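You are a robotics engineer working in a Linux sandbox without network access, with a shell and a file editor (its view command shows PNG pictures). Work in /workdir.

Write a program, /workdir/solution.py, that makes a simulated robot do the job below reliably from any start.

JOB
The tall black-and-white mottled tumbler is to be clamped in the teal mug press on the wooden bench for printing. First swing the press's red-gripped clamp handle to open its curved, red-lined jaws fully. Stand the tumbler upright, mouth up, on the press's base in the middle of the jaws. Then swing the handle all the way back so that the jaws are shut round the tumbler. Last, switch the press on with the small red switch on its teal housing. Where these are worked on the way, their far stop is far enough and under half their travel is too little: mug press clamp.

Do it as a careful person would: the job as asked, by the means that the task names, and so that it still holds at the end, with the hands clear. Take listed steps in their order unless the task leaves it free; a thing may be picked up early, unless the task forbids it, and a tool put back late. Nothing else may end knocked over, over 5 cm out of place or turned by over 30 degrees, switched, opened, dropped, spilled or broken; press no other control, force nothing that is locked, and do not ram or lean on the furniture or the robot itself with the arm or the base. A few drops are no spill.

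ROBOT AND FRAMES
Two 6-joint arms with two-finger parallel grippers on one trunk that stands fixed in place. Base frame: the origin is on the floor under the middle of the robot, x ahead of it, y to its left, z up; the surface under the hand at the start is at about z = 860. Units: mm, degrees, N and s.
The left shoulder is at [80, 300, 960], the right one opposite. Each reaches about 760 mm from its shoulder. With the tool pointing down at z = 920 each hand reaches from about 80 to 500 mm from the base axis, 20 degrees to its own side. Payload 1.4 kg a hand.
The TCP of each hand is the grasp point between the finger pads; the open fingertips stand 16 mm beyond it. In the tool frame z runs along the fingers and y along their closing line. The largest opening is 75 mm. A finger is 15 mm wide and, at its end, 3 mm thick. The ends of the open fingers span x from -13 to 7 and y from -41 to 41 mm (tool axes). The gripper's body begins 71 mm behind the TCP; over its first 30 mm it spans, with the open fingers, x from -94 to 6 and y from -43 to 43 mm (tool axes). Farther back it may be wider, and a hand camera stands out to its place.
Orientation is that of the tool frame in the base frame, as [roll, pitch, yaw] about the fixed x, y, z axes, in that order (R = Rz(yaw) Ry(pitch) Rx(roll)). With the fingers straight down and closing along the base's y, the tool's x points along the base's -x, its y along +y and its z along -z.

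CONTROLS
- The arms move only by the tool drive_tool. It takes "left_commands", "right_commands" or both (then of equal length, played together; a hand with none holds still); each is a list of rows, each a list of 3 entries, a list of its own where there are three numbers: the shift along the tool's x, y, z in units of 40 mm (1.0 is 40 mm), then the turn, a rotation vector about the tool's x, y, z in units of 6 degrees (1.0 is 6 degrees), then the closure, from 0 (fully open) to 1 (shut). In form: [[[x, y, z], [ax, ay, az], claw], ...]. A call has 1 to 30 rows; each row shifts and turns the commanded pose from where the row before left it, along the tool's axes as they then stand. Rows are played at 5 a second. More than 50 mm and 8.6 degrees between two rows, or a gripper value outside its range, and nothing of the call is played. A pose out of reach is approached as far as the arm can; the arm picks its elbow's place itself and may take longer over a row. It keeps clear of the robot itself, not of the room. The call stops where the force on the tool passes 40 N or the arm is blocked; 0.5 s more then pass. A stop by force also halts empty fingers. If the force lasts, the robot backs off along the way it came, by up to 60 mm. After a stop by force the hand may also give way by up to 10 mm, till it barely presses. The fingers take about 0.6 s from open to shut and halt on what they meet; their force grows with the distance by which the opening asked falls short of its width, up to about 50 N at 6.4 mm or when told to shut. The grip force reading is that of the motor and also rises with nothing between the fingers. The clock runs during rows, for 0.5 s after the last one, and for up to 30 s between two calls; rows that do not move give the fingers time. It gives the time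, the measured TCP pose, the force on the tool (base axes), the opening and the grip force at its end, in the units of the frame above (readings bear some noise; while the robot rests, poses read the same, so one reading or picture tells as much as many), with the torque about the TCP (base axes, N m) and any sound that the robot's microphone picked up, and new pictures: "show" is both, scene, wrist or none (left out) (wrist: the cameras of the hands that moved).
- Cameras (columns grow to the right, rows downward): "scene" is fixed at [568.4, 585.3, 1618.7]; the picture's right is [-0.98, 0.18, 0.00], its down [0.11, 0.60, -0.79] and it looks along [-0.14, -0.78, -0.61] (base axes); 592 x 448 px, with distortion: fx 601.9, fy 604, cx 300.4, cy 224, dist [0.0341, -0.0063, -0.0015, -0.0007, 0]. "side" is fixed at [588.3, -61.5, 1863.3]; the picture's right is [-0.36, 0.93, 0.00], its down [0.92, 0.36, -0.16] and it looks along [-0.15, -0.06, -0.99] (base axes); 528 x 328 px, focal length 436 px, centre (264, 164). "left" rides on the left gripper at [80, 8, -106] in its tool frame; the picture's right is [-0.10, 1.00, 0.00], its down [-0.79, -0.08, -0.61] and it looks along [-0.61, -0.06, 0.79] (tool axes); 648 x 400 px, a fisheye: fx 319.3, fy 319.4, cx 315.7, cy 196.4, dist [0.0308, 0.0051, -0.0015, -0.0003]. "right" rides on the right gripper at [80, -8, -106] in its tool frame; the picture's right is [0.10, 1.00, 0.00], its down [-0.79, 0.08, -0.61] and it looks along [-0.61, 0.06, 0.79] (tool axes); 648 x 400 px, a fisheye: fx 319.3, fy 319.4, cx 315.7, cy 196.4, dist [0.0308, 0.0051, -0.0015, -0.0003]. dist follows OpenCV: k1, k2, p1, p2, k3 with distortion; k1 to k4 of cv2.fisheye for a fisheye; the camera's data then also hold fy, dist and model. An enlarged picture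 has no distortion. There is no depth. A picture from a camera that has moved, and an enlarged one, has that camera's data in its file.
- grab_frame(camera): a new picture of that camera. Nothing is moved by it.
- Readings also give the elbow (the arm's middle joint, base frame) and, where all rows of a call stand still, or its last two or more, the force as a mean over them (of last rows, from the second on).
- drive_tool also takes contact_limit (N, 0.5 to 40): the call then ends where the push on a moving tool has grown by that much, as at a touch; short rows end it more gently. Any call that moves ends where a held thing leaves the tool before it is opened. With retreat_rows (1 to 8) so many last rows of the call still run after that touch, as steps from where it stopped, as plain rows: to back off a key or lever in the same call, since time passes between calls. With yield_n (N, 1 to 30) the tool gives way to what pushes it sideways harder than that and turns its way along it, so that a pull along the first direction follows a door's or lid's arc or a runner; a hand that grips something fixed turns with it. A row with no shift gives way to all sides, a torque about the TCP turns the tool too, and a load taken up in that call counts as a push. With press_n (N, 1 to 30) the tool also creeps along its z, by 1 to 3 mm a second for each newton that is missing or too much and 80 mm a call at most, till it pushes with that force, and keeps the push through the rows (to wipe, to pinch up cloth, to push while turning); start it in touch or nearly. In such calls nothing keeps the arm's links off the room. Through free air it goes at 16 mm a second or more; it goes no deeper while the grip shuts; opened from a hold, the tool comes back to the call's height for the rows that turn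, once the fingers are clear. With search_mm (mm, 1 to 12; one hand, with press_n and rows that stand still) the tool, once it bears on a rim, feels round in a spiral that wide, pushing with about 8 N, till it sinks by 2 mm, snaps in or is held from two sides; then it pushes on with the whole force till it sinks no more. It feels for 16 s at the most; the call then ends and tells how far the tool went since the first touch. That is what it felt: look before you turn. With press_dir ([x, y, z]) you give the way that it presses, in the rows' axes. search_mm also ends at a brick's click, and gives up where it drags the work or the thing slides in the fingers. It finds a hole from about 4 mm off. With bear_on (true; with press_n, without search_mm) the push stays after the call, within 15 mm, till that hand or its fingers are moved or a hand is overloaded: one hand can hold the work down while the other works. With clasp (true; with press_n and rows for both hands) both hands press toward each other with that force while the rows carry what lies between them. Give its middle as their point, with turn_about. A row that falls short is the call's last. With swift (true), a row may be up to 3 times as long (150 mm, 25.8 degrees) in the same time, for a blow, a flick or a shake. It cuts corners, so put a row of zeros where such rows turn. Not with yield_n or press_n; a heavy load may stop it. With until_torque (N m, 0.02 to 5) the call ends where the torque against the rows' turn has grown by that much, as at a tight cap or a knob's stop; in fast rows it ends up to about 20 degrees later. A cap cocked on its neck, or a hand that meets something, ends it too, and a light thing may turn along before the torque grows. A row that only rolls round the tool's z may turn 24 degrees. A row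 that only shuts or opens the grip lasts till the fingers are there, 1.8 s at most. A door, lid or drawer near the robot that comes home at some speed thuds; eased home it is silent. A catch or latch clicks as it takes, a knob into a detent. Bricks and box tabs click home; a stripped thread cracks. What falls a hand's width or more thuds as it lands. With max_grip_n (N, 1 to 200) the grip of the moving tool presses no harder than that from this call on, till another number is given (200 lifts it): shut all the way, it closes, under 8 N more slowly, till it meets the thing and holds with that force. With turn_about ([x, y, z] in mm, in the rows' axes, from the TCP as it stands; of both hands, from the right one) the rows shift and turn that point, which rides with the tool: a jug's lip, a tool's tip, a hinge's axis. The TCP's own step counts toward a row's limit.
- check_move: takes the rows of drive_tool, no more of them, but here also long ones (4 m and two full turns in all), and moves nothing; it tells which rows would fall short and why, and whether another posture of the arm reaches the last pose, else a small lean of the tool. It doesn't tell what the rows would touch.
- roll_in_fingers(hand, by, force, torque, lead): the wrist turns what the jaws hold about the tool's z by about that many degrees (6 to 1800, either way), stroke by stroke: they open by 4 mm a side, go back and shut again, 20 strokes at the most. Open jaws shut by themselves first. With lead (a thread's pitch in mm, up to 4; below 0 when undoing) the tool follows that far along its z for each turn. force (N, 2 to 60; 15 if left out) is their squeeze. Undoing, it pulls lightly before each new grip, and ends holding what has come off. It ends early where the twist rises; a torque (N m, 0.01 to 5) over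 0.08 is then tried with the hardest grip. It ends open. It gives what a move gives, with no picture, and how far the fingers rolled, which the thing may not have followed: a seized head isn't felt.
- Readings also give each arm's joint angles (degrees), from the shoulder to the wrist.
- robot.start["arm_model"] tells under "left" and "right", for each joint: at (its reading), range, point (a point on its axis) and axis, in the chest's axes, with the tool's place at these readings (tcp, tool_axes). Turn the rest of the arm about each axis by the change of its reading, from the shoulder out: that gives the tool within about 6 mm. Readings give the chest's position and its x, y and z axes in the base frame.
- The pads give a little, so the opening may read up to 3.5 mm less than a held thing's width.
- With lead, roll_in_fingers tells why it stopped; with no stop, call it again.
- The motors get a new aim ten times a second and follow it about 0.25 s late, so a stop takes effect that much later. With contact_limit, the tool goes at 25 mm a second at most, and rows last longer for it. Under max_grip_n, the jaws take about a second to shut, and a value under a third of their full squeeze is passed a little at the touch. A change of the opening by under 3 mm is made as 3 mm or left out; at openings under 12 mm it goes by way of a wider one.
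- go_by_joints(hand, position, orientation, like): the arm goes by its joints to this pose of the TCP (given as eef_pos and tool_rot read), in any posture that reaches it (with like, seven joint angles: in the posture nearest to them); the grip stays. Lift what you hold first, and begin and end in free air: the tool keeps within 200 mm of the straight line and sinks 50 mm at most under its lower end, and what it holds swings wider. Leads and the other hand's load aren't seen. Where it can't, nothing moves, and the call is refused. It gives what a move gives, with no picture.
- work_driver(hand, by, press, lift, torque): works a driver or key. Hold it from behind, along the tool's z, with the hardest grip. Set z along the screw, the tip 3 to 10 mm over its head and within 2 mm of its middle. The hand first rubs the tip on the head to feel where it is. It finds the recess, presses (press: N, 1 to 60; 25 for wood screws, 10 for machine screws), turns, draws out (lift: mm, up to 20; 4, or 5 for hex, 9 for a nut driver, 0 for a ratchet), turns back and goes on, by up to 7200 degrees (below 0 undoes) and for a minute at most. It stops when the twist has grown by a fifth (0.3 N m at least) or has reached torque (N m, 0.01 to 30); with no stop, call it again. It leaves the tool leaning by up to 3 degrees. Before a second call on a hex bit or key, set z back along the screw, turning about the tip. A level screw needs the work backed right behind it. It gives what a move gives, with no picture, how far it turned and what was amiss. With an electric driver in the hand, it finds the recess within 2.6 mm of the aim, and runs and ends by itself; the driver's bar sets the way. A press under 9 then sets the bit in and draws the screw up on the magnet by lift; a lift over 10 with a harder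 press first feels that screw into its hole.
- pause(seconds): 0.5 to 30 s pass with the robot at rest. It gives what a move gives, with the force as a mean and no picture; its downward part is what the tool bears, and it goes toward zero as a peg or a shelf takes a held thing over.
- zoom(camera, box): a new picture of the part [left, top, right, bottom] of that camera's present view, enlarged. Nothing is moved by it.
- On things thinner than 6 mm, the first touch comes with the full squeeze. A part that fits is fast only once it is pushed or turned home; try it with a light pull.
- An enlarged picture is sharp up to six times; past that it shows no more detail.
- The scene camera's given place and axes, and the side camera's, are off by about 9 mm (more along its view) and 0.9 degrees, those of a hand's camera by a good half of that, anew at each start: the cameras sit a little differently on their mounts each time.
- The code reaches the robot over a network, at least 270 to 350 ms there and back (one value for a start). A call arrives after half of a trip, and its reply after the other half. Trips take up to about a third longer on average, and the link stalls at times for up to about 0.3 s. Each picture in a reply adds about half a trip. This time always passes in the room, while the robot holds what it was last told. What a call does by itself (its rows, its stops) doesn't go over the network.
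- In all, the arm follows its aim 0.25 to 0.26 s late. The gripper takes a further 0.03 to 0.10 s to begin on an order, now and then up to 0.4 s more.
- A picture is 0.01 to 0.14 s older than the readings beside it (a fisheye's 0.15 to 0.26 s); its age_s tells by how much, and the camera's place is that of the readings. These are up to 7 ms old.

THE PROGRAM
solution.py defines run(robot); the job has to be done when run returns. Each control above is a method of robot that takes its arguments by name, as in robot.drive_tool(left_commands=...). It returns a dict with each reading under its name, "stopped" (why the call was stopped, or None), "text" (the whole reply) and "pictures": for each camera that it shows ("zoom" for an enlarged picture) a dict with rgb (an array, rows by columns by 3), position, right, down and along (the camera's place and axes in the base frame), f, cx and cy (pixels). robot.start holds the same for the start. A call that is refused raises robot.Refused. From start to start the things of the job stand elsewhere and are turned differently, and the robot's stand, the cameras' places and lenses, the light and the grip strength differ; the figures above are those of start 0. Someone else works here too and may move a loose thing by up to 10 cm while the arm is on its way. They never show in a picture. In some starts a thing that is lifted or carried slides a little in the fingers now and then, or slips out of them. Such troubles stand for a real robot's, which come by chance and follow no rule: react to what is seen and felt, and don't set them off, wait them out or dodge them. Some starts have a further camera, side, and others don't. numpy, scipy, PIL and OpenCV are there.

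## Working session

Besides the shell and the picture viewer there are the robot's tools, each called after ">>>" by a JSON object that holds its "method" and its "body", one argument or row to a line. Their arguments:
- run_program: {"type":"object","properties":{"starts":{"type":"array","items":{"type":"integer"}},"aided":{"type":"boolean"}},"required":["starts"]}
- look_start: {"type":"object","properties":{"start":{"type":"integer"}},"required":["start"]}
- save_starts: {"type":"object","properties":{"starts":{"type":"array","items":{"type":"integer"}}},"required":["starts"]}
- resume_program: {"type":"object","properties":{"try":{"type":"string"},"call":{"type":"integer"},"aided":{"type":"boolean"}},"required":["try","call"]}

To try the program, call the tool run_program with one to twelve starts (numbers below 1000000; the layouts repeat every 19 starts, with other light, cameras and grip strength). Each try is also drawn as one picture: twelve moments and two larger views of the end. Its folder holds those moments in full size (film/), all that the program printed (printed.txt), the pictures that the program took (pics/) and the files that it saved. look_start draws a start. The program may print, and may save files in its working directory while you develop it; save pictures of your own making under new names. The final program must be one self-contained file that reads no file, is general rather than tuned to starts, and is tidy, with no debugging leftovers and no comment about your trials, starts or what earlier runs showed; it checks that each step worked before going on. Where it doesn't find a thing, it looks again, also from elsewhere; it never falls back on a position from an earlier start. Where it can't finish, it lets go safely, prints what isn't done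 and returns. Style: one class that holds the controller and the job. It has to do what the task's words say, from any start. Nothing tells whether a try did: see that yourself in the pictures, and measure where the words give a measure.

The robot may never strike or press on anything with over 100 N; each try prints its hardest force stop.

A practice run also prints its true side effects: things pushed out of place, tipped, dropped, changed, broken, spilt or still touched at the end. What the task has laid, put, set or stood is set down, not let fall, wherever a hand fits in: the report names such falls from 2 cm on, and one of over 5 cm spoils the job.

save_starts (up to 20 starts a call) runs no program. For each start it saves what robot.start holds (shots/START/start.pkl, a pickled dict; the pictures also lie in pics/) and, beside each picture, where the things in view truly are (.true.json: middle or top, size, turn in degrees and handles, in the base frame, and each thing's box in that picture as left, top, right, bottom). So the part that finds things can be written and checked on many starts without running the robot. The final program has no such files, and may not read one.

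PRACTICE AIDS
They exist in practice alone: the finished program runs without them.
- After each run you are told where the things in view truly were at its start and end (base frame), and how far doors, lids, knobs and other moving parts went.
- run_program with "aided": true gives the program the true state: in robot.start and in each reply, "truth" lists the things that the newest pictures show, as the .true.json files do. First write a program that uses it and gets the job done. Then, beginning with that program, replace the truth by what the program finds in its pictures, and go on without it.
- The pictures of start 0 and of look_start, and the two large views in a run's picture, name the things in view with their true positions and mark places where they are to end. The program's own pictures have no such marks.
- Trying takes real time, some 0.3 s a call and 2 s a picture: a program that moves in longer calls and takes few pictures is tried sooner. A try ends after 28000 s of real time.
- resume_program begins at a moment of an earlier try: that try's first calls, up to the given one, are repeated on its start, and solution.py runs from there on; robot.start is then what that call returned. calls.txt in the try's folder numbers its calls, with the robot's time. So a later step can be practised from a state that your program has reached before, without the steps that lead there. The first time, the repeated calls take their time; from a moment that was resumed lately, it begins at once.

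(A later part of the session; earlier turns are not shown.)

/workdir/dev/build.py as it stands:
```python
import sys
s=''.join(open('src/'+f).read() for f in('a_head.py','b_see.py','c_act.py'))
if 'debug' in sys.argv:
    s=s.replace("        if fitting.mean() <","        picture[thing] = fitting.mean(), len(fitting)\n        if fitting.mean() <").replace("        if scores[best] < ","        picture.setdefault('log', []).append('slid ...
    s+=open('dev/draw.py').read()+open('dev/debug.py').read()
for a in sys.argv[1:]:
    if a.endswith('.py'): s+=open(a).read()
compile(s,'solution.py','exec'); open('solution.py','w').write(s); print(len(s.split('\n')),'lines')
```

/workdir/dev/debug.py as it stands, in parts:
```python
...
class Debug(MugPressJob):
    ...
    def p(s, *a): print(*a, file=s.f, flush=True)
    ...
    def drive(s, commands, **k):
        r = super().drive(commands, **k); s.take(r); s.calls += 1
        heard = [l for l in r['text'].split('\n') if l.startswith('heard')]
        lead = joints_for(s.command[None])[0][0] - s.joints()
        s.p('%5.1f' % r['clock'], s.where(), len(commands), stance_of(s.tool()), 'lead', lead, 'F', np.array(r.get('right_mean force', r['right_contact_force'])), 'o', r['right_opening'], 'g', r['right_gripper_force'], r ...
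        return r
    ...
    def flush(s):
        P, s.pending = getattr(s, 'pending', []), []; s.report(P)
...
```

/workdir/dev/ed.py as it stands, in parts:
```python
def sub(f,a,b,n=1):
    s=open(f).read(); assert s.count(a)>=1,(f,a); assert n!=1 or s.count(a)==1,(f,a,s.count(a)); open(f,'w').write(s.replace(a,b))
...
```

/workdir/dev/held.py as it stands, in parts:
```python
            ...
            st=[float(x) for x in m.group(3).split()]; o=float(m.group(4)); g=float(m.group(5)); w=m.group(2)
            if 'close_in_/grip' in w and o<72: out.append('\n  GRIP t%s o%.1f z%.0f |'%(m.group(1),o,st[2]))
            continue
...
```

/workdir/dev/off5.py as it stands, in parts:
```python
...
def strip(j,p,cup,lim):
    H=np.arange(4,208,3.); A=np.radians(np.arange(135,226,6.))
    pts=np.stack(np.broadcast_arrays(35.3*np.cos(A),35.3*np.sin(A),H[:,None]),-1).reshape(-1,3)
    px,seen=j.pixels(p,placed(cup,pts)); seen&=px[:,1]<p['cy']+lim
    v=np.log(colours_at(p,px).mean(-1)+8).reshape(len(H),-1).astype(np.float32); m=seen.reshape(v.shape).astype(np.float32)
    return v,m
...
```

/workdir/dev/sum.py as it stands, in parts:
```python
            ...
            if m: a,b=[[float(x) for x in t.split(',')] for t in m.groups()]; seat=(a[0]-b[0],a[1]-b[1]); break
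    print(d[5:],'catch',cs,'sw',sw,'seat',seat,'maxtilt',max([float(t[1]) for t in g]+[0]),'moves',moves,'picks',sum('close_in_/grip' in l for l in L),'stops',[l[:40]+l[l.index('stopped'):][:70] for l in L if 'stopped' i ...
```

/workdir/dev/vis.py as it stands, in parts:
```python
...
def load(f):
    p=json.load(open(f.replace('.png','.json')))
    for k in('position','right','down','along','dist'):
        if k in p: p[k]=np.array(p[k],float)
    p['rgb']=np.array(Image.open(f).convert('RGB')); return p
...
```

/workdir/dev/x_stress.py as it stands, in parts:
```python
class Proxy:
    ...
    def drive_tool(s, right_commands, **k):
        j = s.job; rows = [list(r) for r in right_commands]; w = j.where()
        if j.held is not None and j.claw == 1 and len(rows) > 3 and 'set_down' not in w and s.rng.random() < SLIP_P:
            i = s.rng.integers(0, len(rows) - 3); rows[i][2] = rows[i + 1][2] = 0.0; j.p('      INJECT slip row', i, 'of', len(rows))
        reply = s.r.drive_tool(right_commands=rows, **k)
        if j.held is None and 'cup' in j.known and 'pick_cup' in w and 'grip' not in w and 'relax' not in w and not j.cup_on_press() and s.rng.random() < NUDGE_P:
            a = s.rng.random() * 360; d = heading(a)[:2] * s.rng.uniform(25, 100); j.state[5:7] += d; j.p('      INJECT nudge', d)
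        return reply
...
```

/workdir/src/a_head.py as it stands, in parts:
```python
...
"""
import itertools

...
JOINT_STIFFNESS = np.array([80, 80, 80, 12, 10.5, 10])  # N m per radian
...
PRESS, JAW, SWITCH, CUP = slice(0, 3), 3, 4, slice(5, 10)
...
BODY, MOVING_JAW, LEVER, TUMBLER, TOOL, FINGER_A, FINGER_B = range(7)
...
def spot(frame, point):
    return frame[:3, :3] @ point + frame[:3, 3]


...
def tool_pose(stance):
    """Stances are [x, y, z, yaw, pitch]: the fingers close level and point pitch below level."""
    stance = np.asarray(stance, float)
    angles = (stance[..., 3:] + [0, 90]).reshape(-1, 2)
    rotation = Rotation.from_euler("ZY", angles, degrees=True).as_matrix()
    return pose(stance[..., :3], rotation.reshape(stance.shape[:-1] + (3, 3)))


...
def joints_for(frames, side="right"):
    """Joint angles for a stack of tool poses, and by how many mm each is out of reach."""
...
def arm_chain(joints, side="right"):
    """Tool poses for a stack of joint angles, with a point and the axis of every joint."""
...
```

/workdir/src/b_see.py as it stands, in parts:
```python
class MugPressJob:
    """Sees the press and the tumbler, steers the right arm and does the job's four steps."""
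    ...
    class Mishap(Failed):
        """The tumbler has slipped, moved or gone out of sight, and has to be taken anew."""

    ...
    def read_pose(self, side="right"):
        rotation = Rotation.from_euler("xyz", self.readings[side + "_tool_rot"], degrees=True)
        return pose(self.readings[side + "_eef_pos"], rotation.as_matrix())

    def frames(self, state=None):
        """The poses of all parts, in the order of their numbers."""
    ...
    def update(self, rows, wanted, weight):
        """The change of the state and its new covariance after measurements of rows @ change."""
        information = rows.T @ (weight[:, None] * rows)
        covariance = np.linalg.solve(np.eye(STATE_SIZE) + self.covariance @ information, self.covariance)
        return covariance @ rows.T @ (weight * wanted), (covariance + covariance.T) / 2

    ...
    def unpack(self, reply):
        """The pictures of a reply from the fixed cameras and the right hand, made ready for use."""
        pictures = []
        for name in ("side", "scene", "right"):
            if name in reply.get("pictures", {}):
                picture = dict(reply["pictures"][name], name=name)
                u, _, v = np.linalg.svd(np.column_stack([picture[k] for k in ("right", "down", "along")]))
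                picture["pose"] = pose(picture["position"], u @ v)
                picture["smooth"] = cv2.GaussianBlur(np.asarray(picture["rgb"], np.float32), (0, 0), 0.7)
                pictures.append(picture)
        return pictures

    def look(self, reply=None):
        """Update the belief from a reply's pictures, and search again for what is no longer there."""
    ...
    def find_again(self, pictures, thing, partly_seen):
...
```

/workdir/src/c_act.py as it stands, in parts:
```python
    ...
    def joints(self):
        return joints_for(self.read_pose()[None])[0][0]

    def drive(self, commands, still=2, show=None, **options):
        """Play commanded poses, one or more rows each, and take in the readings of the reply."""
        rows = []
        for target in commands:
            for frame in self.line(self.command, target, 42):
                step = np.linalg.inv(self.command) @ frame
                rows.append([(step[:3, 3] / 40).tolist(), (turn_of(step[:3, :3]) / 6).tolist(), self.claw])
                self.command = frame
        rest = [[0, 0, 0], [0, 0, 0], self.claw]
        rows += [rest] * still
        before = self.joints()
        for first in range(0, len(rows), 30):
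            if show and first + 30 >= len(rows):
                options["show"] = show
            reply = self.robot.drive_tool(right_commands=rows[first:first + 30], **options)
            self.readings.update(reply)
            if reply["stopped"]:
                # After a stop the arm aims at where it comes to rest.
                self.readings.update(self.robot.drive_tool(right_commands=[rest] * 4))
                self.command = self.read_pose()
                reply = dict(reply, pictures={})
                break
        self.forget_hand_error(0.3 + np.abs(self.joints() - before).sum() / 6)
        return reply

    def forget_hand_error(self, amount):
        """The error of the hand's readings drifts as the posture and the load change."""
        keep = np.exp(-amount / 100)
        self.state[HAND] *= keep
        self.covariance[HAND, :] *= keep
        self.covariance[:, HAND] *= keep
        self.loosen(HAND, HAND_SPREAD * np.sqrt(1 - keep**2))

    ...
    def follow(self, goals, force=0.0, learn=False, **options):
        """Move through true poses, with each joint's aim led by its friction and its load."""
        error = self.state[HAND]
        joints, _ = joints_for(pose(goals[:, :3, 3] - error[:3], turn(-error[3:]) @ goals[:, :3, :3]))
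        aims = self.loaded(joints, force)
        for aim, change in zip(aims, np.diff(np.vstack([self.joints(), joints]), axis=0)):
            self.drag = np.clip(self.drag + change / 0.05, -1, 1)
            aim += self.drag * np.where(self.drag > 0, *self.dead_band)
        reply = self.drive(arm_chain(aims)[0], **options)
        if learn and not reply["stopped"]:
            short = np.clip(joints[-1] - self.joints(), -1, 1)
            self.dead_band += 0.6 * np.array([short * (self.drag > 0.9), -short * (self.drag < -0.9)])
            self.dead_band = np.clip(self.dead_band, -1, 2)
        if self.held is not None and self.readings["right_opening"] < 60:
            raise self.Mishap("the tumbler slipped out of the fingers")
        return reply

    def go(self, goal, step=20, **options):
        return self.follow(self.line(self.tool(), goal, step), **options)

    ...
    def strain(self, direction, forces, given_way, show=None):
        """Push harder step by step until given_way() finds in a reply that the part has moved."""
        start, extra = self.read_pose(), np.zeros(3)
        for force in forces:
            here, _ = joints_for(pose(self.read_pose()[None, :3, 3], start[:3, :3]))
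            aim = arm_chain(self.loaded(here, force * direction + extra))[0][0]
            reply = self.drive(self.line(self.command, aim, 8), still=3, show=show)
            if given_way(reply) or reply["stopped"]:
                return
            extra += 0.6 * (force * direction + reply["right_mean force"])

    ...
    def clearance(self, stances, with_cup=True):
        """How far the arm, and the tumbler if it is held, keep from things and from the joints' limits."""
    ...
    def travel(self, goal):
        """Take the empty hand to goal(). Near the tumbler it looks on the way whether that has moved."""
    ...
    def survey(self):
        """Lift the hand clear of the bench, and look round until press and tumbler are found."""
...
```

View /tmp/m.png

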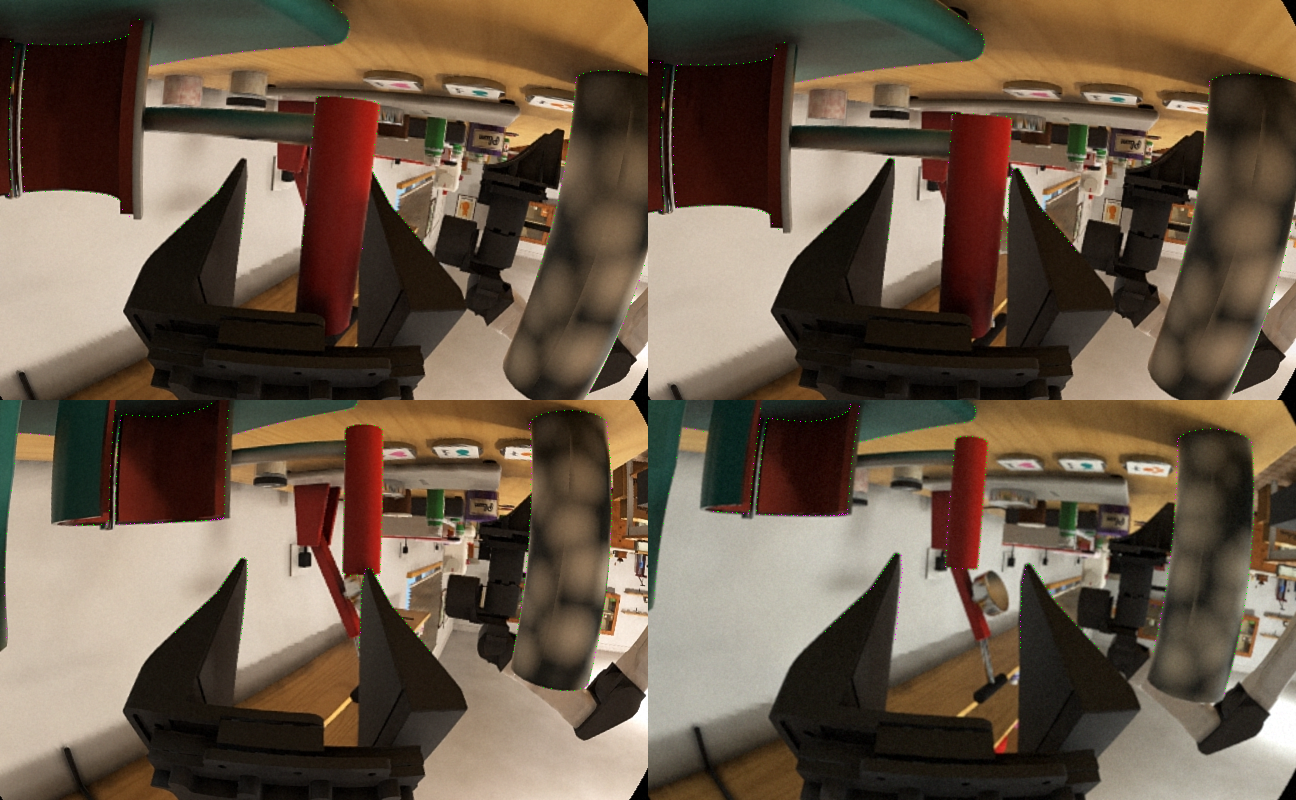

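```bash
cd /workdir && sed -E 's/ +/ /g; s/\/_d//; s/open_clam\///' runs/021_start111/trace.txt | awk 'NR<150' | grep "lead\|INJ" | cut -c1-170 | sed 's/park_cup\///; s/ g .*//' | awk '{print}' | sed -n '1,75p' | cut -c1-130; ls runs/021_start111 | grep -v "^v"
```

```text
 4.5 pick_cup/grip 0 [ 394.4 -300.1 885.2 -0. 90.6] lead [ 0. -0. 0. -0. -0. 0.] F [-0. -0.2 -0.1] o 75.0
 INJECT nudge [26.1 -4.4]
 8.2 pick_cup/travel 6 [ 358.4 -338.2 924.4 4.8 67.4] lead [ 0.3 -0.4 0.6 -0.2 -0.3 0. ] F [ 3.2 -1.3 1.3] o 75.0
 14.6 pick_cup/travel 6 [ 337.2 -281.5 955.8 9.8 37.1] lead [ 0.2 -0.2 0.5 -0.5 -0. 0.3] F [ 2.2 -0.8 2.8] o 75.0
 INJECT nudge [-42. 85.7]
 20.9 pick_cup/travel 6 [ 344.6 -219.1 970.6 15.6 15.7] lead [-0. -0. 0.2 0. 0.1 0.4] F [ 0.3 -1. 2.6] o 75.0
 INJECT nudge [-43. -17.7]
 25.4 pick_cup/servo 2 [ 357.3 -217. 972.9 15.7 15.3] lead [-0.1 0.3 -0.9 -0.4 -0.3 -0.1] F [-3.7 0.7 -2.1] o 75.0
 28.1 pick_cup/servo 5 [ 313.7 -236.6 972.8 15.6 15.6] lead [-0.4 -0.1 0.6 0.3 -0.7 -0.1] F [1.5 1.7 1.7] o 75.0
 29.6 let_go/relax 1 [ 312. -237.5 974.3 15.5 15.1] lead [ 0.1 0.1 -0. -0.2 0.1 -0. ] F [ 0.3 1.8 -1. ] o 75.0
 31.9 let_go/grip 0 [ 312. -237.5 974.5 15.6 15. ] lead [ 0.1 0.2 -0. -0.1 0.1 -0. ] F [ 0.2 0.6 -0.6] o 75.0
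 33.6 let_go/back_off 6 [ 262.3 -251.4 969.6 15.5 15.9] lead [-3.5 -7.9 -2. 9.1 -3.5 -1.4] F [ 1.4 1.1 -4.5] o 75.0
 38.8 pick_cup/grip 0 [ 261.2 -252.9 972.4 15.6 15.2] lead [-3.4 -7.9 -2. 9.1 -3.4 -1.3] F [ 1.4 1.7 -3.5] o 75.0
 41.9 pick_cup/travel 4 [ 365.7 -214.4 964. 15.5 17. ] lead [ 0.2 -7.3 1.1 4.2 0.3 -0.1] F [-3. -0.9 -1.7] o 75.0
 44.4 pick_cup/servo 2 [ 369.9 -212.9 958.5 15.7 17.4] lead [ 0.2 -7.8 1.9 4.5 0.5 -0.2] F [ 2. -0.1 -1.1] o 75.0
 46.7 pick_cup/servo 3 [ 370. -214. 961.1 15.6 16.7] lead [ 0.4 -7.8 2.3 5.3 0.7 -0.2] F [ 3.2 0.6 -0.4] o 75.0
 48.8 pick_cup/servo 2 [ 366.2 -214.6 957.8 15.5 17.4] lead [ 0.1 -7.6 2.3 5. 0.2 -0.1] F [ 3.6 -0.7 -0.8] o 75.0
 50.9 pick_cup/servo 2 [ 365.6 -214.4 959.4 15.8 17.1] lead [-0.2 -7.7 2.4 5.2 -0.3 -0.1] F [ 3. 1.4 -0.1] o 75.0
 53.7 pick_cup/servo 5 [ 426.4 -198.2 968.5 15.4 15.7] lead [ 0.1 -5.7 2.4 2. 0.1 0.1] F [-3.3 -1.4 -0.6] o 75.0
 55.8 pick_cup/servo 2 [ 415. -201.9 959.3 15.5 17.2] lead [-0.2 -6.7 3.2 3.3 -0.5 0. ] F [ 4.7 1.9 -0.8] o 75.0
 57.8 pick_cup/servo 2 [ 413.8 -201.6 956.5 15.9 17.6] lead [ 0.2 -6.9 3. 3.4 0.7 0.1] F [ 3.3 0.2 -1.1] o 75.0
 59.9 pick_cup/servo 2 [ 413.6 -202.9 955.9 15.5 17.8] lead [ 0.3 -6.9 3. 3.2 0.5 0.1] F [ 3. 0.5 -1.4] o 75.0
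 62.4 pick_cup/servo 4 [ 460.6 -188.4 965.5 15.5 16.3] lead [ 0.1 -4.9 2.7 0.6 0.3 -0.1] F [-4.8 -2.1 0. ] o 75.0
 65.5 let_go/relax 1 [ 475.8 -183.6 956.5 15. 17.2] lead [-0.1 -5. 3.1 1. -0.1 -0.1] F [-3.3 -1. 2.4] o 75.0
 67.8 let_go/grip 0 [ 476.1 -183.8 956.5 15. 17.2] lead [-0. -5. 3.2 0.9 -0.1 -0.1] F [-2.8 -0.7 0.8] o 75.0
 70.2 let_go/back_off 6 [ 417.2 -200.5 940.5 14.9 19.5] lead [-0. -7. 3.6 3.3 -0.2 0. ] F [ 3.7 0.7 -1.1] o 75.0
 74.8 pick_cup/grip 0 [ 416.6 -199.8 941.5 15. 19.6] lead [-0. -6.9 3.5 3.4 -0.2 0. ] F [ 3.1 0.6 -0.9] o 75.0
 78.3 pick_cup/travel 6 [ 359.6 -216.6 963.4 15.8 17. ] lead [ 0.1 -8.1 1.5 5.3 0.2 -0.2] F [ 0.5 1.5 -2.9] o 75.0
 80.7 pick_cup/servo 2 [ 367.7 -214.1 962.4 15.5 17. ] lead [ 0.2 -7.7 1.3 4.8 0.4 0.1] F [-0.1 -0.9 -3.6] o 75.0
 82.8 pick_cup/servo 2 [ 365.6 -214.2 958.6 15.4 17.2] lead [ 0.1 -7.7 2.2 5.3 -0.1 -0.1] F [3.3 0.2 0.2] o 75.0
 84.8 pick_cup/servo 2 [ 364.4 -214.9 956.2 15.5 17.6] lead [-0.2 -7.6 2. 5.1 -0.5 -0.1] F [ 1.9 0.7 -1.3] o 75.0
 86.9 pick_cup/servo 2 [ 368.2 -215.8 960.4 15.1 17. ] lead [ 0. -7.9 1.2 5.2 0.1 -0. ] F [-0.6 -0.1 -4.2] o 75.0
 89.5 pick_cup/servo 5 [ 416.8 -200.3 958.5 15.3 17.1] lead [ 0. -5.9 2.1 2.6 -0.1 -0.1] F [-3. -1.7 0.6] o 75.0
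 91.6 pick_cup/servo 2 [ 413.1 -201.5 957.2 15.6 17.7] lead [ 0. -6.5 2.9 2.9 0.1 0.1] F [ 2.5 0.2 -2.3] o 75.0
 93.7 pick_cup/servo 2 [ 412.3 -201.7 954.8 15.6 18.1] lead [ 0.1 -6.7 2.8 2.7 0.2 0.2] F [ 2.4 0.2 -1.8] o 75.0
 96.0 pick_cup/servo 3 [ 413.1 -202. 956.3 15.8 17.9] lead [ 0.3 -6.6 2.9 2.9 0.6 0.3] F [ 1.9 0. -1.2] o 75.0
 98.5 pick_cup/servo 4 [ 454.8 -190.9 960.6 15.5 17.4] lead [ 0.3 -5. 3. 0.8 0.6 0.1] F [-4.3 -1.4 -0.4] o 75.0
100.5 pick_cup/servo 2 [ 454. -189. 961.3 16. 16.9] lead [ 0.2 -6. 3.6 1.4 -0.1 0. ] F [ 3.9 1.1 -1.3] o 75.0
101.9 pick_cup/relax 1 [ 467.6 -185.4 952.3 15.7 17.8] lead [-0. -4.5 2.7 1. -0.1 -0.1] F [-5.5 -2.3 -0.3] o 75.0
104.4 pick_cup/grip 0 [ 468.2 -185.4 951. 15.7 18.1] lead [-0. -4.8 3. 0.7 -0.1 0. ] F [-2.3 -0.7 0.9] o 66.6
106.0 carry/servo 2 [ 476.2 -182.7 957.1 15.7 19.6] lead [-0. -5.9 2.2 -1.4 -0. -0.1] F [ 0.5 0.4 -4.2] o 66.6
 INJECT slip row 0 of 8
111.9 carry/servo 6 [ 477.2 -184.5 976. 15.9 4.8] lead [ 0.1 -4.1 4.4 1.1 0.9 -0. ] F [0.2 0.9 3.8] o 65.9
116.8 let_go 2 [ 484.6 -180.4 979.3 14.9 1. ] lead [ 0.1 -5.2 3.7 -0.7 0.5 -0.3] F [ 0.4 -0.8 1.5] o 64.7
118.8 let_go/set_down 4 [ 486.6 -180.4 979.7 15.2 -0.3] lead [ 0.1 -6.1 4. 0.2 0.1 -0.2] F [ 4.4 1.7 -2.4] o 64.4
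120.8 clam/let_go/set_down/relax 1 [ 503.1 -176.3 979.1 15.2 -1. ] lead [-0. -3.7 3.5 0.9 -0.1 0.1] F [-4.9 -1.1 3.2] o 63.8
123.3 _clam/let_go/set_down/grip 0 [ 503. -176.5 974.6 15.2 -0.1] lead [ 0. -4. 3.6 0.3 0. 0.1] F [-3.6 -0.3 1.6] o 74.8
125.8 let_go/set_down 6 [ 477. -182.1 959.7 14.1 2.1] lead [ 0.3 -5.7 4.1 0.3 0.5 0. ] F [ 5.8 0.2 -4.9] o 74.8
127.8 m/let_go/set_down/back_off 4 [ 423.9 -197.4 944.2 13.8 4.3] lead [ 0.6 -7.1 4. 2.8 0.8 0.1] F [ 3.4 0.3 -3.5] o 74.8
130.9 pick_cup/grip 0 [ 424.6 -196.9 945.4 14.2 4.2] lead [ 0.4 -7.1 4. 2.9 0.6 0.1] F [ 2.7 0.1 -2.8] o 74.8
 INJECT nudge [ 82.1 -31.3]
134.5 pick_cup/travel 7 [ 385.5 -209.3 954.5 15.6 17.8] lead [ 0.2 -6.9 1.4 4.3 0.5 0.2] F [-3.4 -1.8 -0.3] o 74.8
138.9 pick_cup/servo 3 [ 393.4 -207.1 960.4 15.7 17.1] lead [ 0.5 -7.1 1.9 3.8 0.9 0.3] F [ 0.1 -0.5 -3.2] o 74.8
140.9 pick_cup/servo 2 [ 393.2 -207.2 957.9 15.6 17.4] lead [ 0.5 -7.3 2.8 4.2 0.7 0.4] F [ 2.9 0.8 -0.4] o 74.8
143.0 pick_cup/servo 2 [ 392.9 -204.7 957.3 16.1 17.5] lead [ 0.4 -7.5 2.7 4.3 0.3 0.3] F [ 3.1 -0.1 -0.9] o 74.8
145.1 pick_cup/servo 2 [ 392.8 -207.9 956. 15.1 17.8] lead [ 0.1 -7.3 2.6 4. 0.3 -0.1] F [ 3.1 0.5 -1.1] o 74.8
147.8 pick_cup/servo 5 [ 442. -191.3 959.4 15.6 17.3] lead [ 0.1 -5.1 2.4 1.7 0.2 -0. ] F [-4.3 -2.3 -0.5] o 74.8
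149.8 pick_cup/servo 2 [ 440.2 -191.9 956.9 15.9 17.9] lead [-0. -6.1 3.3 2. -0. -0.3] F [ 3.2 1.5 -1.9] o 74.8
151.9 pick_cup/servo 2 [ 440.5 -192.5 956.4 15.9 17.9] lead [-0. -6.3 3.2 2.2 0.6 -0.3] F [ 2.9 0.8 -1.6] o 74.8
154.0 pick_cup/servo 2 [ 440.6 -193.9 956.6 15.5 17.9] lead [-0.1 -6.1 3.2 2.1 0.2 -0.1] F [ 3.7 0.9 -1.2] o 74.8
156.5 pick_cup/servo 4 [ 481.6 -180. 960.9 16.1 17.1] lead [ 0.1 -4.7 3. 0.8 0.2 0.1] F [-3.3 -0.9 0.6] o 74.8
158.6 pick_cup/servo 2 [ 481.8 -181.9 961.5 15.6 16.8] lead [-0.1 -5.5 3.7 1. -0.2 -0.2] F [ 3.9 1.2 -1.4] o 74.8
160.2 pick_cup/relax 1 [ 493.9 -178.4 951.5 15.6 17.7] lead [ 0.1 -4. 2.5 0.6 0.1 -0.1] F [-4.2 -1.4 0.2] o 74.8
162.6 pick_cup/grip 0 [ 495.3 -178.7 951.3 15.5 17.9] lead [ 0.1 -4.3 2.9 0.4 0.1 -0.1] F [-3.7 -0.3 0.5] o 64.0
164.3 carry/servo 2 [ 503.4 -175.8 958.1 15.5 19.2] lead [-0.1 -5.7 2.4 -1.8 -0.1 -0. ] F [-1.7 -0.3 -5. ] o 64.0
 INJECT slip row 4 of 8
170.9 carry/servo 6 [ 502.6 -177.8 973.8 15.6 6.6] lead [ 0.1 -5.4 4.1 0.2 0.5 -0.2] F [2.8 1.4 0.3] o 64.3
 INJECT slip row 4 of 15
176.5 carry 12 [ 460.5 -42.9 1000.3 33.3 4. ] lead [ 1.3 -3.7 2.6 -0.4 0.8 0.5] F [-3.3 -2.5 0.6] o 64.7
 INJECT slip row 1 of 11
181.3 carry 9 [ 423.4 30.4 1021.5 43.3 2.2] lead [ 2.1 -4.9 3.4 -0.1 1.6 0.3] F [ 3.8 2.4 -0.1] o 65.0
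183.1 let_go 1 [ 426.6 32.7 1021.7 43.4 1.5] lead [ 1.7 -4.1 2.2 -2.2 1.5 -0.5] F [-4.5 -3.7 -0.4] o 65.0
185.1 let_go/set_down 4 [ 431. 38.1 1021.6 43.7 -0.5] lead [ 1.5 -3.6 3.7 -1.2 1.3 -0.4] F [ 0.5 -0.1 3. ] o 65.0
186.6 clam/let_go/set_down/relax 1 [ 446.8 43.1 1021. 43.9 -1.1] lead [ 1.1 -3.2 3.3 0.6 1.3 -0.2] F [-5.5 -3.5 2.8] o 65.0
189.0 _clam/let_go/set_down/grip 0 [ 446.5 42.7 1018.4 43.9 -0.5] lead [ 1.1 -3.2 3.3 -0. 1.3 -0.2] F [-3.6 -2. 0.9] o 75.0
calls.txt
film
film.png
pics
printed.txt
refind.pkl
solution.py
trace.txt
```

```bash
cd /workdir && cat > dev/x_short.py <<'EOF'

def run(robot):
    j = Debug(robot); j.survey()
    def lead(): return joints_for(j.command[None])[0][0] - j.joints()
    def est(r):
        q = j.joints(); fr, pts, ax = arm_chain(q[None]); F = -np.array(r.get('right_mean force', r['right_contact_force'])); M = -np.array(r['right_torque'])
        return np.degrees((np.cross(ax, fr[:, None, :3, 3] - pts)[0] @ F / 1000 + ax[0] @ M) / JOINT_STIFFNESS)
    j.travel(lambda: np.array([312, -290, 974, 5, 15.]))
    for goal in ([330, -290, 974, 5, 15.], [300, -290, 974, 5, 15.], [200, -290, 974, 5, 15.], [330, -290, 1000, 5, 15.], [360, -290, 1000, 5, 15.]):
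        r = j.go(tool_pose(goal), 12)
        print(goal, 'clear', j.clearance(np.array([goal])), 'joints', j.joints(), 'lead', lead(), 'est', est(r), r['stopped'])
        if goal[0] == 200: print(r['text'], list(r))
    r = robot.go_by_joints(hand='right', position=j.readings['right_eef_pos'], orientation=j.readings['right_tool_rot'], like=j.readings['right_joint angles'] )
    before = j.read_pose(); j.command = before; j.readings.update(r); print(r['text'][:300], j.read_pose()[:3, 3] - before[:3, 3])
    for goal in ([380, -290, 1000, 5, 15.], [330, -290, 1000, 5, 15.], [330, -290, 1100, 5, 15.], [900, -290, 1200, 5, 15.], [500, -290, 1200, 5, 15.]):
        r = j.go(tool_pose(goal), 22)
        print(goal, 'lead', lead(), 'est', est(r), r['stopped'])
        if goal[0] == 900: print(r['text'][:400])
EOF
sed -i 's/\[900, -290, 1200, 5, 15.\], \[500, -290, 1200, 5, 15.\]/[330, -290, 1250, 5, -10.]/' dev/x_short.py
python dev/build.py debug dev/x_short.py
```

```text
1314 lines
```

>>> {"method": "run_program", "body": {
  "starts": [0],
  "aided": true
}}

```text
start 0: the program ran to its end; ended at 27 s after 11 calls; force stops 0; side effects: none; picture: runs/022_start0/film.png
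truly, at the start (base frame, mm): mug press clamp middle [663.0, -125.0, 928.0], turned to 0.0 degrees (shut 0.0, open 40.0); tall tumbler middle [467.0, -26.0, 965.0], turned -40.0 degrees; mug press cuff top [690.0, -160.0, 882.0], turned -90.0 degrees; mug press power switch middle [610.0, -288.0, 912.0], turned to -0.0 degrees (shut 0.0, open 44.0); jar candle middle [547.0, 412.0, 900.0], turned -12.0 degrees; badge blank middle [490.0, 100.0, 864.0], turned 90.0 degrees; craft paint bottle middle [635.0, 370.0, 907.0], turned -160.0 degrees; badge blank middle [565.0, 100.0, 864.0], turned 90.0 degrees; craft bench column 3 top drawer middle [592.0, 275.0, 706.0], slid to 0.0 (shut 0.0, open 410.0); craft bench column 4 top drawer middle [597.0, -171.0, 727.0], slid to 0.0 (shut 0.0, open 410.0); badge press middle [685.0, 230.0, 922.0], turned -90.0 degrees; badge blank middle [640.0, 100.0, 864.0], turned 90.0 degrees; mug press middle [710.0, -200.0, 935.0], turned -90.0 degrees; tag engraver start button middle [614.0, 550.0, 913.0], slid to -0.0 (shut 0.0, open 3.0); pet tag middle [480.0, 660.0, 861.0], turned -90.0 degrees; craft bench column 4 second drawer middle [597.0, -171.0, 580.0], slid to 0.0 (shut 0.0, open 410.0)
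truly, at the end (base frame, mm): mug press clamp middle [663.0, -125.0, 928.0], turned to 0.0 degrees (shut 0.0, open 40.0); tall tumbler middle [467.0, -26.0, 965.0], turned -40.0 degrees; mug press cuff top [690.0, -160.0, 882.0], turned -90.0 degrees; mug press power switch middle [610.0, -288.0, 912.0], turned to -0.0 degrees (shut 0.0, open 44.0); jar candle middle [547.0, 412.0, 900.0], turned -12.0 degrees; badge blank middle [490.0, 100.0, 864.0], turned 90.0 degrees; craft paint bottle middle [635.0, 370.0, 907.0], turned -160.0 degrees; badge blank middle [565.0, 100.0, 864.0], turned 90.0 degrees; craft bench column 3 top drawer middle [592.0, 275.0, 706.0], slid to 0.0 (shut 0.0, open 410.0); badge press middle [685.0, 230.0, 922.0], turned -90.0 degrees; badge blank middle [640.0, 100.0, 864.0], turned 90.0 degrees; tag engraver start button middle [614.0, 550.0, 913.0], slid to -0.0 (shut 0.0, open 3.0); pet tag middle [480.0, 660.0, 861.0], turned -90.0 degrees; badge press lever middle [741.0, 230.0, 1084.0], turned to -0.0 degrees (shut 0.0, open 65.0); craft bench column 3 second drawer middle [592.0, 275.0, 523.0], slid to 0.0 (shut 0.0, open 410.0)
truly, parts that move: mug press clamp turns from 0 (shut) to 40 (open) degrees: 0 at the start, 0 to 0 on the way, 0 at the end; mug press power switch turns from 0 (shut) to 44 (open) degrees: -0 at the start, -0 to -0 on the way, -0 at the end; craft bench column 3 top drawer slides from 0 (shut) to 410 (open) mm: 0 at the start, 0 to 0 on the way, 0 at the end; craft bench column 4 top drawer slides from 0 (shut) to 410 (open) mm: 0 at the start, 0 to 0 on the way, 0 at the end; tag engraver start button slides from 0 (shut) to 3 (open) mm: -0 at the start, -0 to -0 on the way, -0 at the end; craft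 bench column 4 second drawer slides from 0 (shut) to 410 (open) mm: 0 at the start, 0 to 0 on the way, 0 at the end; badge press lever turns from 0 (shut) to 65 (open) degrees: -0 at the start, -0 to -0 on the way, -0 at the end; craft bench column 3 second drawer slides from 0 (shut) to 410 (open) mm: 0 at the start, 0 to 0 on the way, 0 at the end
-0.1 -0.2 -0.5 -0.3  0.2  0. ] None
clock: 12.1
left_eef_pos: [396.9, 303.1, 886.9]
left_tool_rot: [179.5, 0.0, 180.0]
left_contact_force: [0.7, 0.5, 0.0]
left_torque: [-0.04, 0.0, 0.0]
left_opening: 75.1
left_gripper_force: 0.0
left_joint angles: [-0.3, 26.6, 0.0, 93.1, 60.3, 90.5, -0.3]
left_elbow: [197.8, 301.0, 1196.1]
right_eef_pos: [274.6, -287.6, 978.9]
right_tool_rot: [176.7, 76.4, -177.7]
right_contact_force: [2.4, 0.5, -1.6]
right_torque: [-0.01, -0.06, 0.0]
right_opening: 75.1
right_gripper_force: 0.0
right_joint angles: [-2.9, -84.2, 0.0, 166.6, 21.3, 81.7, -1.2]
right_elbow: [-182.0, -287.7, 987.0]
right hand out of reach, approached as far as the arm can: row 3 (row 3: the arm can't take that pose from this posture; short by 11.0 mm and 0.0 degrees)
right joints allow a turn about the tool's z of: [0.0, -70.0]
chest position: [0.0, -0.1, 959.7]
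chest axes: [[1.0, 0.0, 0.0], [0.0, 1.0, 0.0], [0.0, 0.0, 1.0]] ['stopped', 'text', 'clock', 'left_eef_pos', 'left_tool_rot', 'left_contact_force', 'left_torque', 'left_opening', 'left_gripper_force', 'left_joint angles', 'left_elbow', 'right_eef_pos', 'right_tool_rot', 'right_contact_force', 'right_torque', 'right_opening', 'right_gripper_force', 'right_joint angles', 'right_elbow', 'right hand out of reach, approached as far as the arm can', "right joints allow a turn about the tool's z of", 'chest position', 'chest axes', 'truth', 'pictures']
[330, -290, 1000, 5, 15.0] clear [80.2] joints [ -1.  -31.3 153.2 -17.   83.8  -1.3] lead [ -0.6 -26.8   7.   17.9  -0.6   0.6] est [-0.  -0.4 -1.4 -4.6  0.3 -0.2] None
[360, -290, 1000, 5, 15.0] clear [80.2] joints [ -1.  -21.8 149.3 -21.1  83.9  -1.5] lead [ -0.6 -25.6  10.4  13.9  -0.9   0.7] est [ 0.1 -0.   0.7  2.6 -0.4  0.3] None
clock: 18.1
left_eef_pos: [396.9, 303.1, 886.8]
left_tool_rot: [179.5, 0.0, 180.0]
left_contact_force: [0.0, 0.3, -0.6]
left_torque: [0.01, 0.0, -0.04]
left_opening: 75.1
left_gripper_force: 0.0
left_joint angles: [-0.3, 26.6, 0.0, 93.1, 60.3, 90.5, -0.3]
left_elbow: [197.8, 301.0, 1196.1]
right_eef [ 0.1 -0.2 -0.1]
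[380, -290, 1000, 5, 15.0] lead [-0.4 -0.4  0.5  0.5 -0.5  0.2] est [ 0.1  0.3  0.9  3.3 -0.6  0.5] None
[330, -290, 1000, 5, 15.0] lead [-0.2 -0.2  0.4  0.5 -0.1 -0. ] est [-0.3  0.3  0.7  3.   1.2 -0.5] None
[330, -290, 1100, 5, 15.0] lead [-0.3  0.3 -0.5  0.6 -0.3 -0. ] est [-0.1 -0.4 -0.9 -2.8  0.4 -0.1] None
[330, -290, 1250, 5, -10.0] lead [-0.2  0.1 -0.6 -0.3 -0.1  0.2] est [-0.  -0.3 -1.  -3.9  0.3 -0. ] None
```

```bash
cd /workdir && python - <<'EOF'
exec(open('dev/ed.py').read())
sub(C,'''        rest = [[0, 0, 0], [0, 0, 0], self.claw]
        rows += [rest] * still
''','''        rows += self.still_rows(still)
''')
sub(C,'''            if reply["stopped"]:
                # After a stop the arm aims at where it comes to rest.
                self.readings.update(self.robot.drive_tool(right_commands=[rest] * 4))
                self.command = self.read_pose()
                reply = dict(reply, pictures={})
                break
        self.forget_hand_error(0.3 + np.abs(self.joints() - before).sum() / 6)
        return reply
''','''            reply = dict(reply, cut_short=bool(reply["stopped"]) or "out of reach" in reply["text"])
            if reply["cut_short"]:
                reply["pictures"] = {}
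                self.come_to_rest()
                break
        self.forget_hand_error(0.3 + np.abs(self.joints() - before).sum() / 6)
        return reply

    def still_rows(self, count):
        return [[[0, 0, 0], [0, 0, 0], self.claw]] * count

    def come_to_rest(self):
        """After a call that ended early the arm's aim is unknown: make it aim at where it is."""
        self.readings.update(self.robot.drive_tool(right_commands=self.still_rows(4)))
        self.command, self.drag = self.read_pose(), np.zeros(6)
        with contextlib.suppress(self.robot.Refused):
            self.readings.update(self.robot.go_by_joints(
                hand="right", position=self.readings["right_eef_pos"], orientation=self.readings["right_tool_rot"],
                like=self.readings["right_joint angles"]))
''')
sub(A,"import itertools","import contextlib\nimport itertools")
sub(C,'''if learn and not reply["stopped"]:''','''if learn and not reply["cut_short"]:''')
sub(C,'''if given_way(reply) or reply["stopped"]:''','''if given_way(reply) or reply["cut_short"]:''')
sub(C,'''                break
        return pictures
''','''                break
        if (np.abs(miss[:3, 3]) > 4 * np.array(tolerance)).any():
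            raise self.Mishap("the hand did not get where it should")
        return pictures
''')
sub(B,'''"""The tumbler has slipped, moved or gone out of sight, and has to be taken anew."""''','''"""Something has slipped, moved or gone out of sight, and a new try may help."""''')
sub('dev/debug.py',"r['stopped'] or '', *heard)","r['stopped'] or '', 'CUT' if r['cut_short'] else '', *heard)")
EOF
sed -i "s/'close_in_\/grip' in l/'pick_cup\/relax' in l/; s/'bad',sum/'cut',sum('CUT' in l for l in L),'bad',sum/" dev/sum.py; sed -i "s/if 'close_in_\/grip' in w and o<72/if 'pick_cup\/grip' in w and o<72/" dev/held.py
grep -l "out of reach" -r runs/01[346]*/ 2>/dev/null | head -3
python - <<'EOF'
import re,glob
import numpy as np
# largest free-air lead seen in earlier runs (desync check)
for d in sorted(glob.glob('runs/01[3467]*')+glob.glob('runs/02[01]*')):
    L=[l for l in open(d+'/trace.txt') if 'withdraw' in l and ' lead ' in l]
    if L:
        v=np.array(re.search(r'lead \[([^\]]*)\]',L[-1]).group(1).split(),float)
        if np.abs(v).max()>1.8: print(d,v)
EOF
python - <<'EOF'
import pickle,glob,types,time
src=open('src/a_head.py').read()+open('src/b_see.py').read()+open('src/c_act.py').read()
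exec(src); np.set_printoptions(precision=1,suppress=True,linewidth=200)
for f in sorted(glob.glob('runs/021*/refind.pkl')):
    s=f.split('start')[1].split('/')[0]; st=pickle.load(open(f'shots/{s}/start.pkl','rb'))
    for d in pickle.load(open(f,'rb')):
        j=MugPressJob(types.SimpleNamespace(start=st))
        for k in('state','covariance','readings','held','blotches','known'): setattr(j,k,d[k])
        P=[dict(p,smooth=cv2.GaussianBlur(np.asarray(p['rgb'],np.float32),(0,0),.7)) for p in d['pics']]
        t=d['T']['tall tumbler']; off=j.state[:2]-d['T']['mug press cuff']['top'][:2] if 'mug press cuff' in d['T'] else 0
        def err(): F=j.frames()[TUMBLER]; return spot(F,np.array([0,0,105.]))-t['centre']-np.r_[off*np.ones(2),0], round(np.degrees(np.arccos(F[2,2])),1)
        b=err(); t0=time.time()
        try: j.find_again(P,'cup',False); ok=1
        except j.Mishap: ok=0
        print(s,'before',*b,'after',*err(),'true tilt',t['tilt'],'ok',ok,j.state[CUP],'%.1fs'%(time.time()-t0))
EOF
```

```text
runs/013_start10/solution.py
runs/013_start16/solution.py
runs/013_start18/solution.py
runs/014_start23 [ 3.  -0.4 -1.5  2.3  4.   4.7]
runs/021_start111 [ 0.4 -1.7  1.9 -1.2  0.2  0.4]
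107 before [19.8  3.8 15.6] 3.5 after [-0.2 -0.6  2.1] 2.0 true tilt 2 ok 1 [-18.7   0.6 143.    1.4   5.1] 1.0s
111 before [-16.1  -4.7   2.6] 2.2 after [-0.7 -0.1  1.6] 11.9 true tilt 12 ok 1 [-11.1  -0.2  86.   -0.5  10.1] 1.0s
111 before [15.   3.8  7.7] 4.2 after [-1.3 -0.8 -1.5] 2.3 true tilt 2 ok 1 [-27.6  -0.5 112.4  -0.3  16.5] 1.1s
111 before [-13.2  -2.3  -2.2] 1.6 after [-0.5  0.8  2.1] 10.2 true tilt 10 ok 1 [-11.   -0.4  86.3   0.2   8.6] 1.1s
```

```bash
cd /workdir && python - <<'EOF'
import re,glob
import numpy as np
L=[l for l in open('runs/014_start23/trace.txt') if ' lead ' in l]
for l in L[18:]:
    v=np.array(re.search(r'lead \[([^\]]*)\]',l).group(1).split(),float)
    if 'leave' in l or 'swing_han/_d' in l or 'free_catc/_d' in l or 'stopped' in l: print(re.sub(' +',' ',l).replace('open_clam/','')[:190].strip())
EOF
```

```text
78.6 free_catc/_d 4 [610.1 -73.7 941.9 57.9 27.7] lead [ 0.4 1. -0.8 -0.3 0.7 0.3] F [-7.9 -2.9 0.3] o 42.1 g 0.0
97.1 free_catc/strain/_d 5 [650. -25.4 944.4 52.8 21. ] lead [0. 0. 0. 0. 0. 0.] F [ 2.9 -15.6 6.8] o 14.0 g 56.6 stopped in row 8 (right hand): the arm was blocked; the commanded pose is n
100.2 free_catc/_d 0 [649.9 -25.4 944.3 52.8 21. ] lead [-0. 0. -0. 0. -0. -0.] F [4.6 0.5 0.6] o 14.0 g 56.8
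103.7 free_catc/_d 5 [658.1 -24.4 941.1 44. 25.9] lead [ 0.4 0.6 -2. 3.5 2.4 1.3] F [-9.3 -5.4 -3.9] o 13.8 g 57.0
105.2 free_catc/leave_han/relax/_d 1 [657.5 -24.1 941.8 44.5 25.3] lead [ 0.1 0.4 -1. 1.1 0.6 0.1] F [10.5 2.2 1.8] o 14.0 g 56.9
107.6 free_catc/leave_han/grip/_d 0 [655.2 -20.6 939.4 45.7 25.7] lead [-0.3 0.3 -1.1 0.9 0.8 1.6] F [5.1 1.3 0.5] o 42.1 g 0.0
110.5 free_catc/leave_han/_d 8 [588. -92.6 978.5 47. 26.6] lead [ 0.3 -1. 0.6 0.1 0.7 1.9] F [ 6.4 0.7 -0.5] o 42.1 g 0.9 heard: click
133.7 free_catc/_d 4 [605.7 -74.8 939.3 58.3 28.6] lead [-0. 0.8 -0.4 -1.5 1.6 2.5] F [-12.2 -3.2 -0.7] o 42.1 g 0.2
150.3 free_catc/_d 0 [630.2 -33.2 942.8 57.9 22.5] lead [ 6. 3. 0.2 1.5 -3.8 -4.3] F [ 6.7 -12.4 6.6] o 14.8 g 56.8
153.9 free_catc/_d 5 [658.5 -30.4 941.2 41.9 25.9] lead [ 0.3 0.8 -2.4 4.2 1.5 1.8] F [-10. -5.2 -4.4] o 13.8 g 57.3
155.3 free_catc/leave_han/relax/_d 1 [658.6 -30.2 941.6 42. 25.6] lead [ 0. 0.1 -0.4 0.5 0.1 0.1] F [5.8 1.4 0.5] o 14.0 g 56.9
157.8 free_catc/leave_han/grip/_d 0 [656.4 -27. 940.6 43.5 25.8] lead [-0.2 0.1 -0.4 0.3 0.8 1.5] F [4.2 1.2 0.4] o 42.1 g 0.1
160.4 free_catc/leave_han/_d 7 [ 583.7 -103.2 979.6 43.9 27.4] lead [ 0.7 -0.6 0. -0.2 -0.2 2.6] F [ 6.5 -0.5 -0.1] o 42.1 g 0.7 heard: click
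175.8 free_catc/_d 4 [608.3 -74.7 941.1 58.3 28. ] lead [-0.1 0.7 -0.4 -0.7 1.2 2.6] F [-3.9 -2.6 0.1] o 41.9 g 0.0
193.0 free_catc/_d 0 [625.8 -36.1 942.6 58.5 22.7] lead [ 6.5 3.3 1.1 2.5 -4.1 -3.5] F [ 6.8 -13.5 7.5] o 14.8 g 57.3
196.6 free_catc/_d 5 [658.2 -31.1 941.3 42. 25.7] lead [ 0.3 0.9 -2.7 4.8 1.4 2. ] F [-11. -5.2 -4.4] o 13.8 g 56.8
198.1 free_catc/leave_han/relax/_d 1 [658.1 -30.8 942. 42.5 25.3] lead [ 0.1 0.2 -0.4 0.6 0.4 0.2] F [8.8 2.1 1.7] o 14.0 g 57.1
200.5 free_catc/leave_han/grip/_d 0 [657.2 -29.4 941.8 43.2 25.4] lead [-0.1 0.2 -0.5 0.6 0.6 1.2] F [5.4 1.3 0.6] o 42.1 g 0.1
203.4 free_catc/leave_han/_d 8 [578.9 -91.6 982.4 45.6 26.6] lead [-0.4 -0.7 0.4 -0.3 1.1 2.1] F [ 5.6 2.2 -0.2] o 42.1 g 0.0
227.6 swing_han/_d 15 [673.1 -20.6 962.5 31.5 28.9] lead [-0.3 3.9 -5.8 0.9 1.1 1.2] F [-13.4 -5.7 0.3] o 18.5 g 57.3
229.1 swing_han/leave_han/relax/_d 1 [671.7 -20.9 962.8 32. 28.4] lead [ 0. 1.3 -2.7 1.9 0.3 0.4] F [11.3 3.2 2.7] o 18.5 g 57.2
231.5 swing_han/leave_han/grip/_d 0 [669.5 -16.4 962.5 32.8 28.5] lead [-0.4 1.4 -2.9 2. 0.3 1.2] F [7.3 2.5 1.7] o 42.4 g 0.1
233.7 swing_han/leave_han/_d 5 [613.9 -43.8 990.4 35.2 28.8] lead [-0.6 -0.2 -1. 0.3 1.1 1.5] F [7.7 3.6 1.4] o 42.4 g 0.1
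252.3 swing_han/_d 7 [667.2 -24.2 955.7 31. 31.9] lead [-0.4 2.8 -2.9 -4.3 0.5 1.1] F [-15.2 -6.6 1.7] o 19.5 g 57.0
253.8 swing_han/leave_han/relax/_d 1 [665.6 -24.8 955.8 31.4 31.7] lead [ 0. 0.9 -1.8 1. 0.2 0.3] F [8.6 2.3 1.5] o 19.5 g 57.0
256.2 swing_han/leave_han/grip/_d 0 [662.4 -21.3 951.1 32.6 32. ] lead [-0.3 1.3 -3.4 2. 0.7 1.3] F [7.2 2.3 1.1] o 42.4 g 0.1
258.5 swing_han/leave_han/_d 5 [608.8 -47.3 980.1 34.6 32.6] lead [-0.7 -0.5 -0.8 0.2 0.7 1.4] F [7.3 3.6 0.9] o 42.4 g 0.1
371.0 shut_clam/swing_han/_d 21 [ 592.1 -109.4 952. 33.1 27. ] lead [-1.2 -2.8 1.1 2.3 0.7 0.4] F [14.5 7.5 -3.2] o 19.5 g 57.6 heard: click
372.4 shut_clam/swing_han/leave_han/relax/_d 1 [ 591.8 -107.8 951.6 33.6 26.9] lead [-0.1 -0.1 -0.1 0.4 0.4 0.1] F [-4.8 -0.5 0.1] o 19.5 g 56.9
374.9 shut_clam/swing_han/leave_han/grip/_d 0 [ 591.7 -107.1 951.4 34.7 26.8] lead [-0.1 -0.1 -0.1 0.4 0.7 1.7] F [-0.6 0. -0.4] o 42.4 g 0.1
377.1 shut_clam/swing_han/leave_han/_d 5 [ 542. -143.9 974.5 35.4 27.8] lead [-0. -1.1 0.5 0.4 1.3 1.8] F [ 5.3 1.8 -0.3] o 42.4 g 0.0
```

```bash
cd /workdir && grep -o "stopped in.*" runs/014_start23/trace.txt | head -2; cat > dev/x_resync.py <<'EOF'

class Spy:
    def __init__(s, robot): s.r = robot; s.Refused = robot.Refused; s.start = robot.start; s.job = None
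    def grab_frame(s, **k): return s.r.grab_frame(**k)
    def drive_tool(s, **k): return s.r.drive_tool(**k)
    def go_by_joints(s, **k):
        try: r = s.r.go_by_joints(**k)
        except s.Refused as e: s.job.p('      GBJ refused', e); raise
        s.job.p('      GBJ moved', np.array(r['right_eef_pos']) - k['position'], r['right_opening'], r['stopped'], 'F', r['right_contact_force']); return r
_st = Debug.strain
def _s(s, *a, **k): _st(s, *a, **k); s.come_to_rest()
Debug.strain = _s
_ca = Debug.carry
def _c(s, *a, **k): _ca(s, *a, **k); s.come_to_rest()
Debug.carry = _c
def run(robot):
    px = Spy(robot); j = px.job = Debug(px)
    try: j.run()
    except Exception: j.p(traceback.format_exc()); print(traceback.format_exc()[-600:])
    j.flush(); print('t', j.readings['clock'], 'pics', j.n)
EOF
python dev/build.py debug dev/x_resync.py
```

```text
stopped in row 8 (right hand): the arm was blocked; the commanded pose is now the measured one
1329 lines
```

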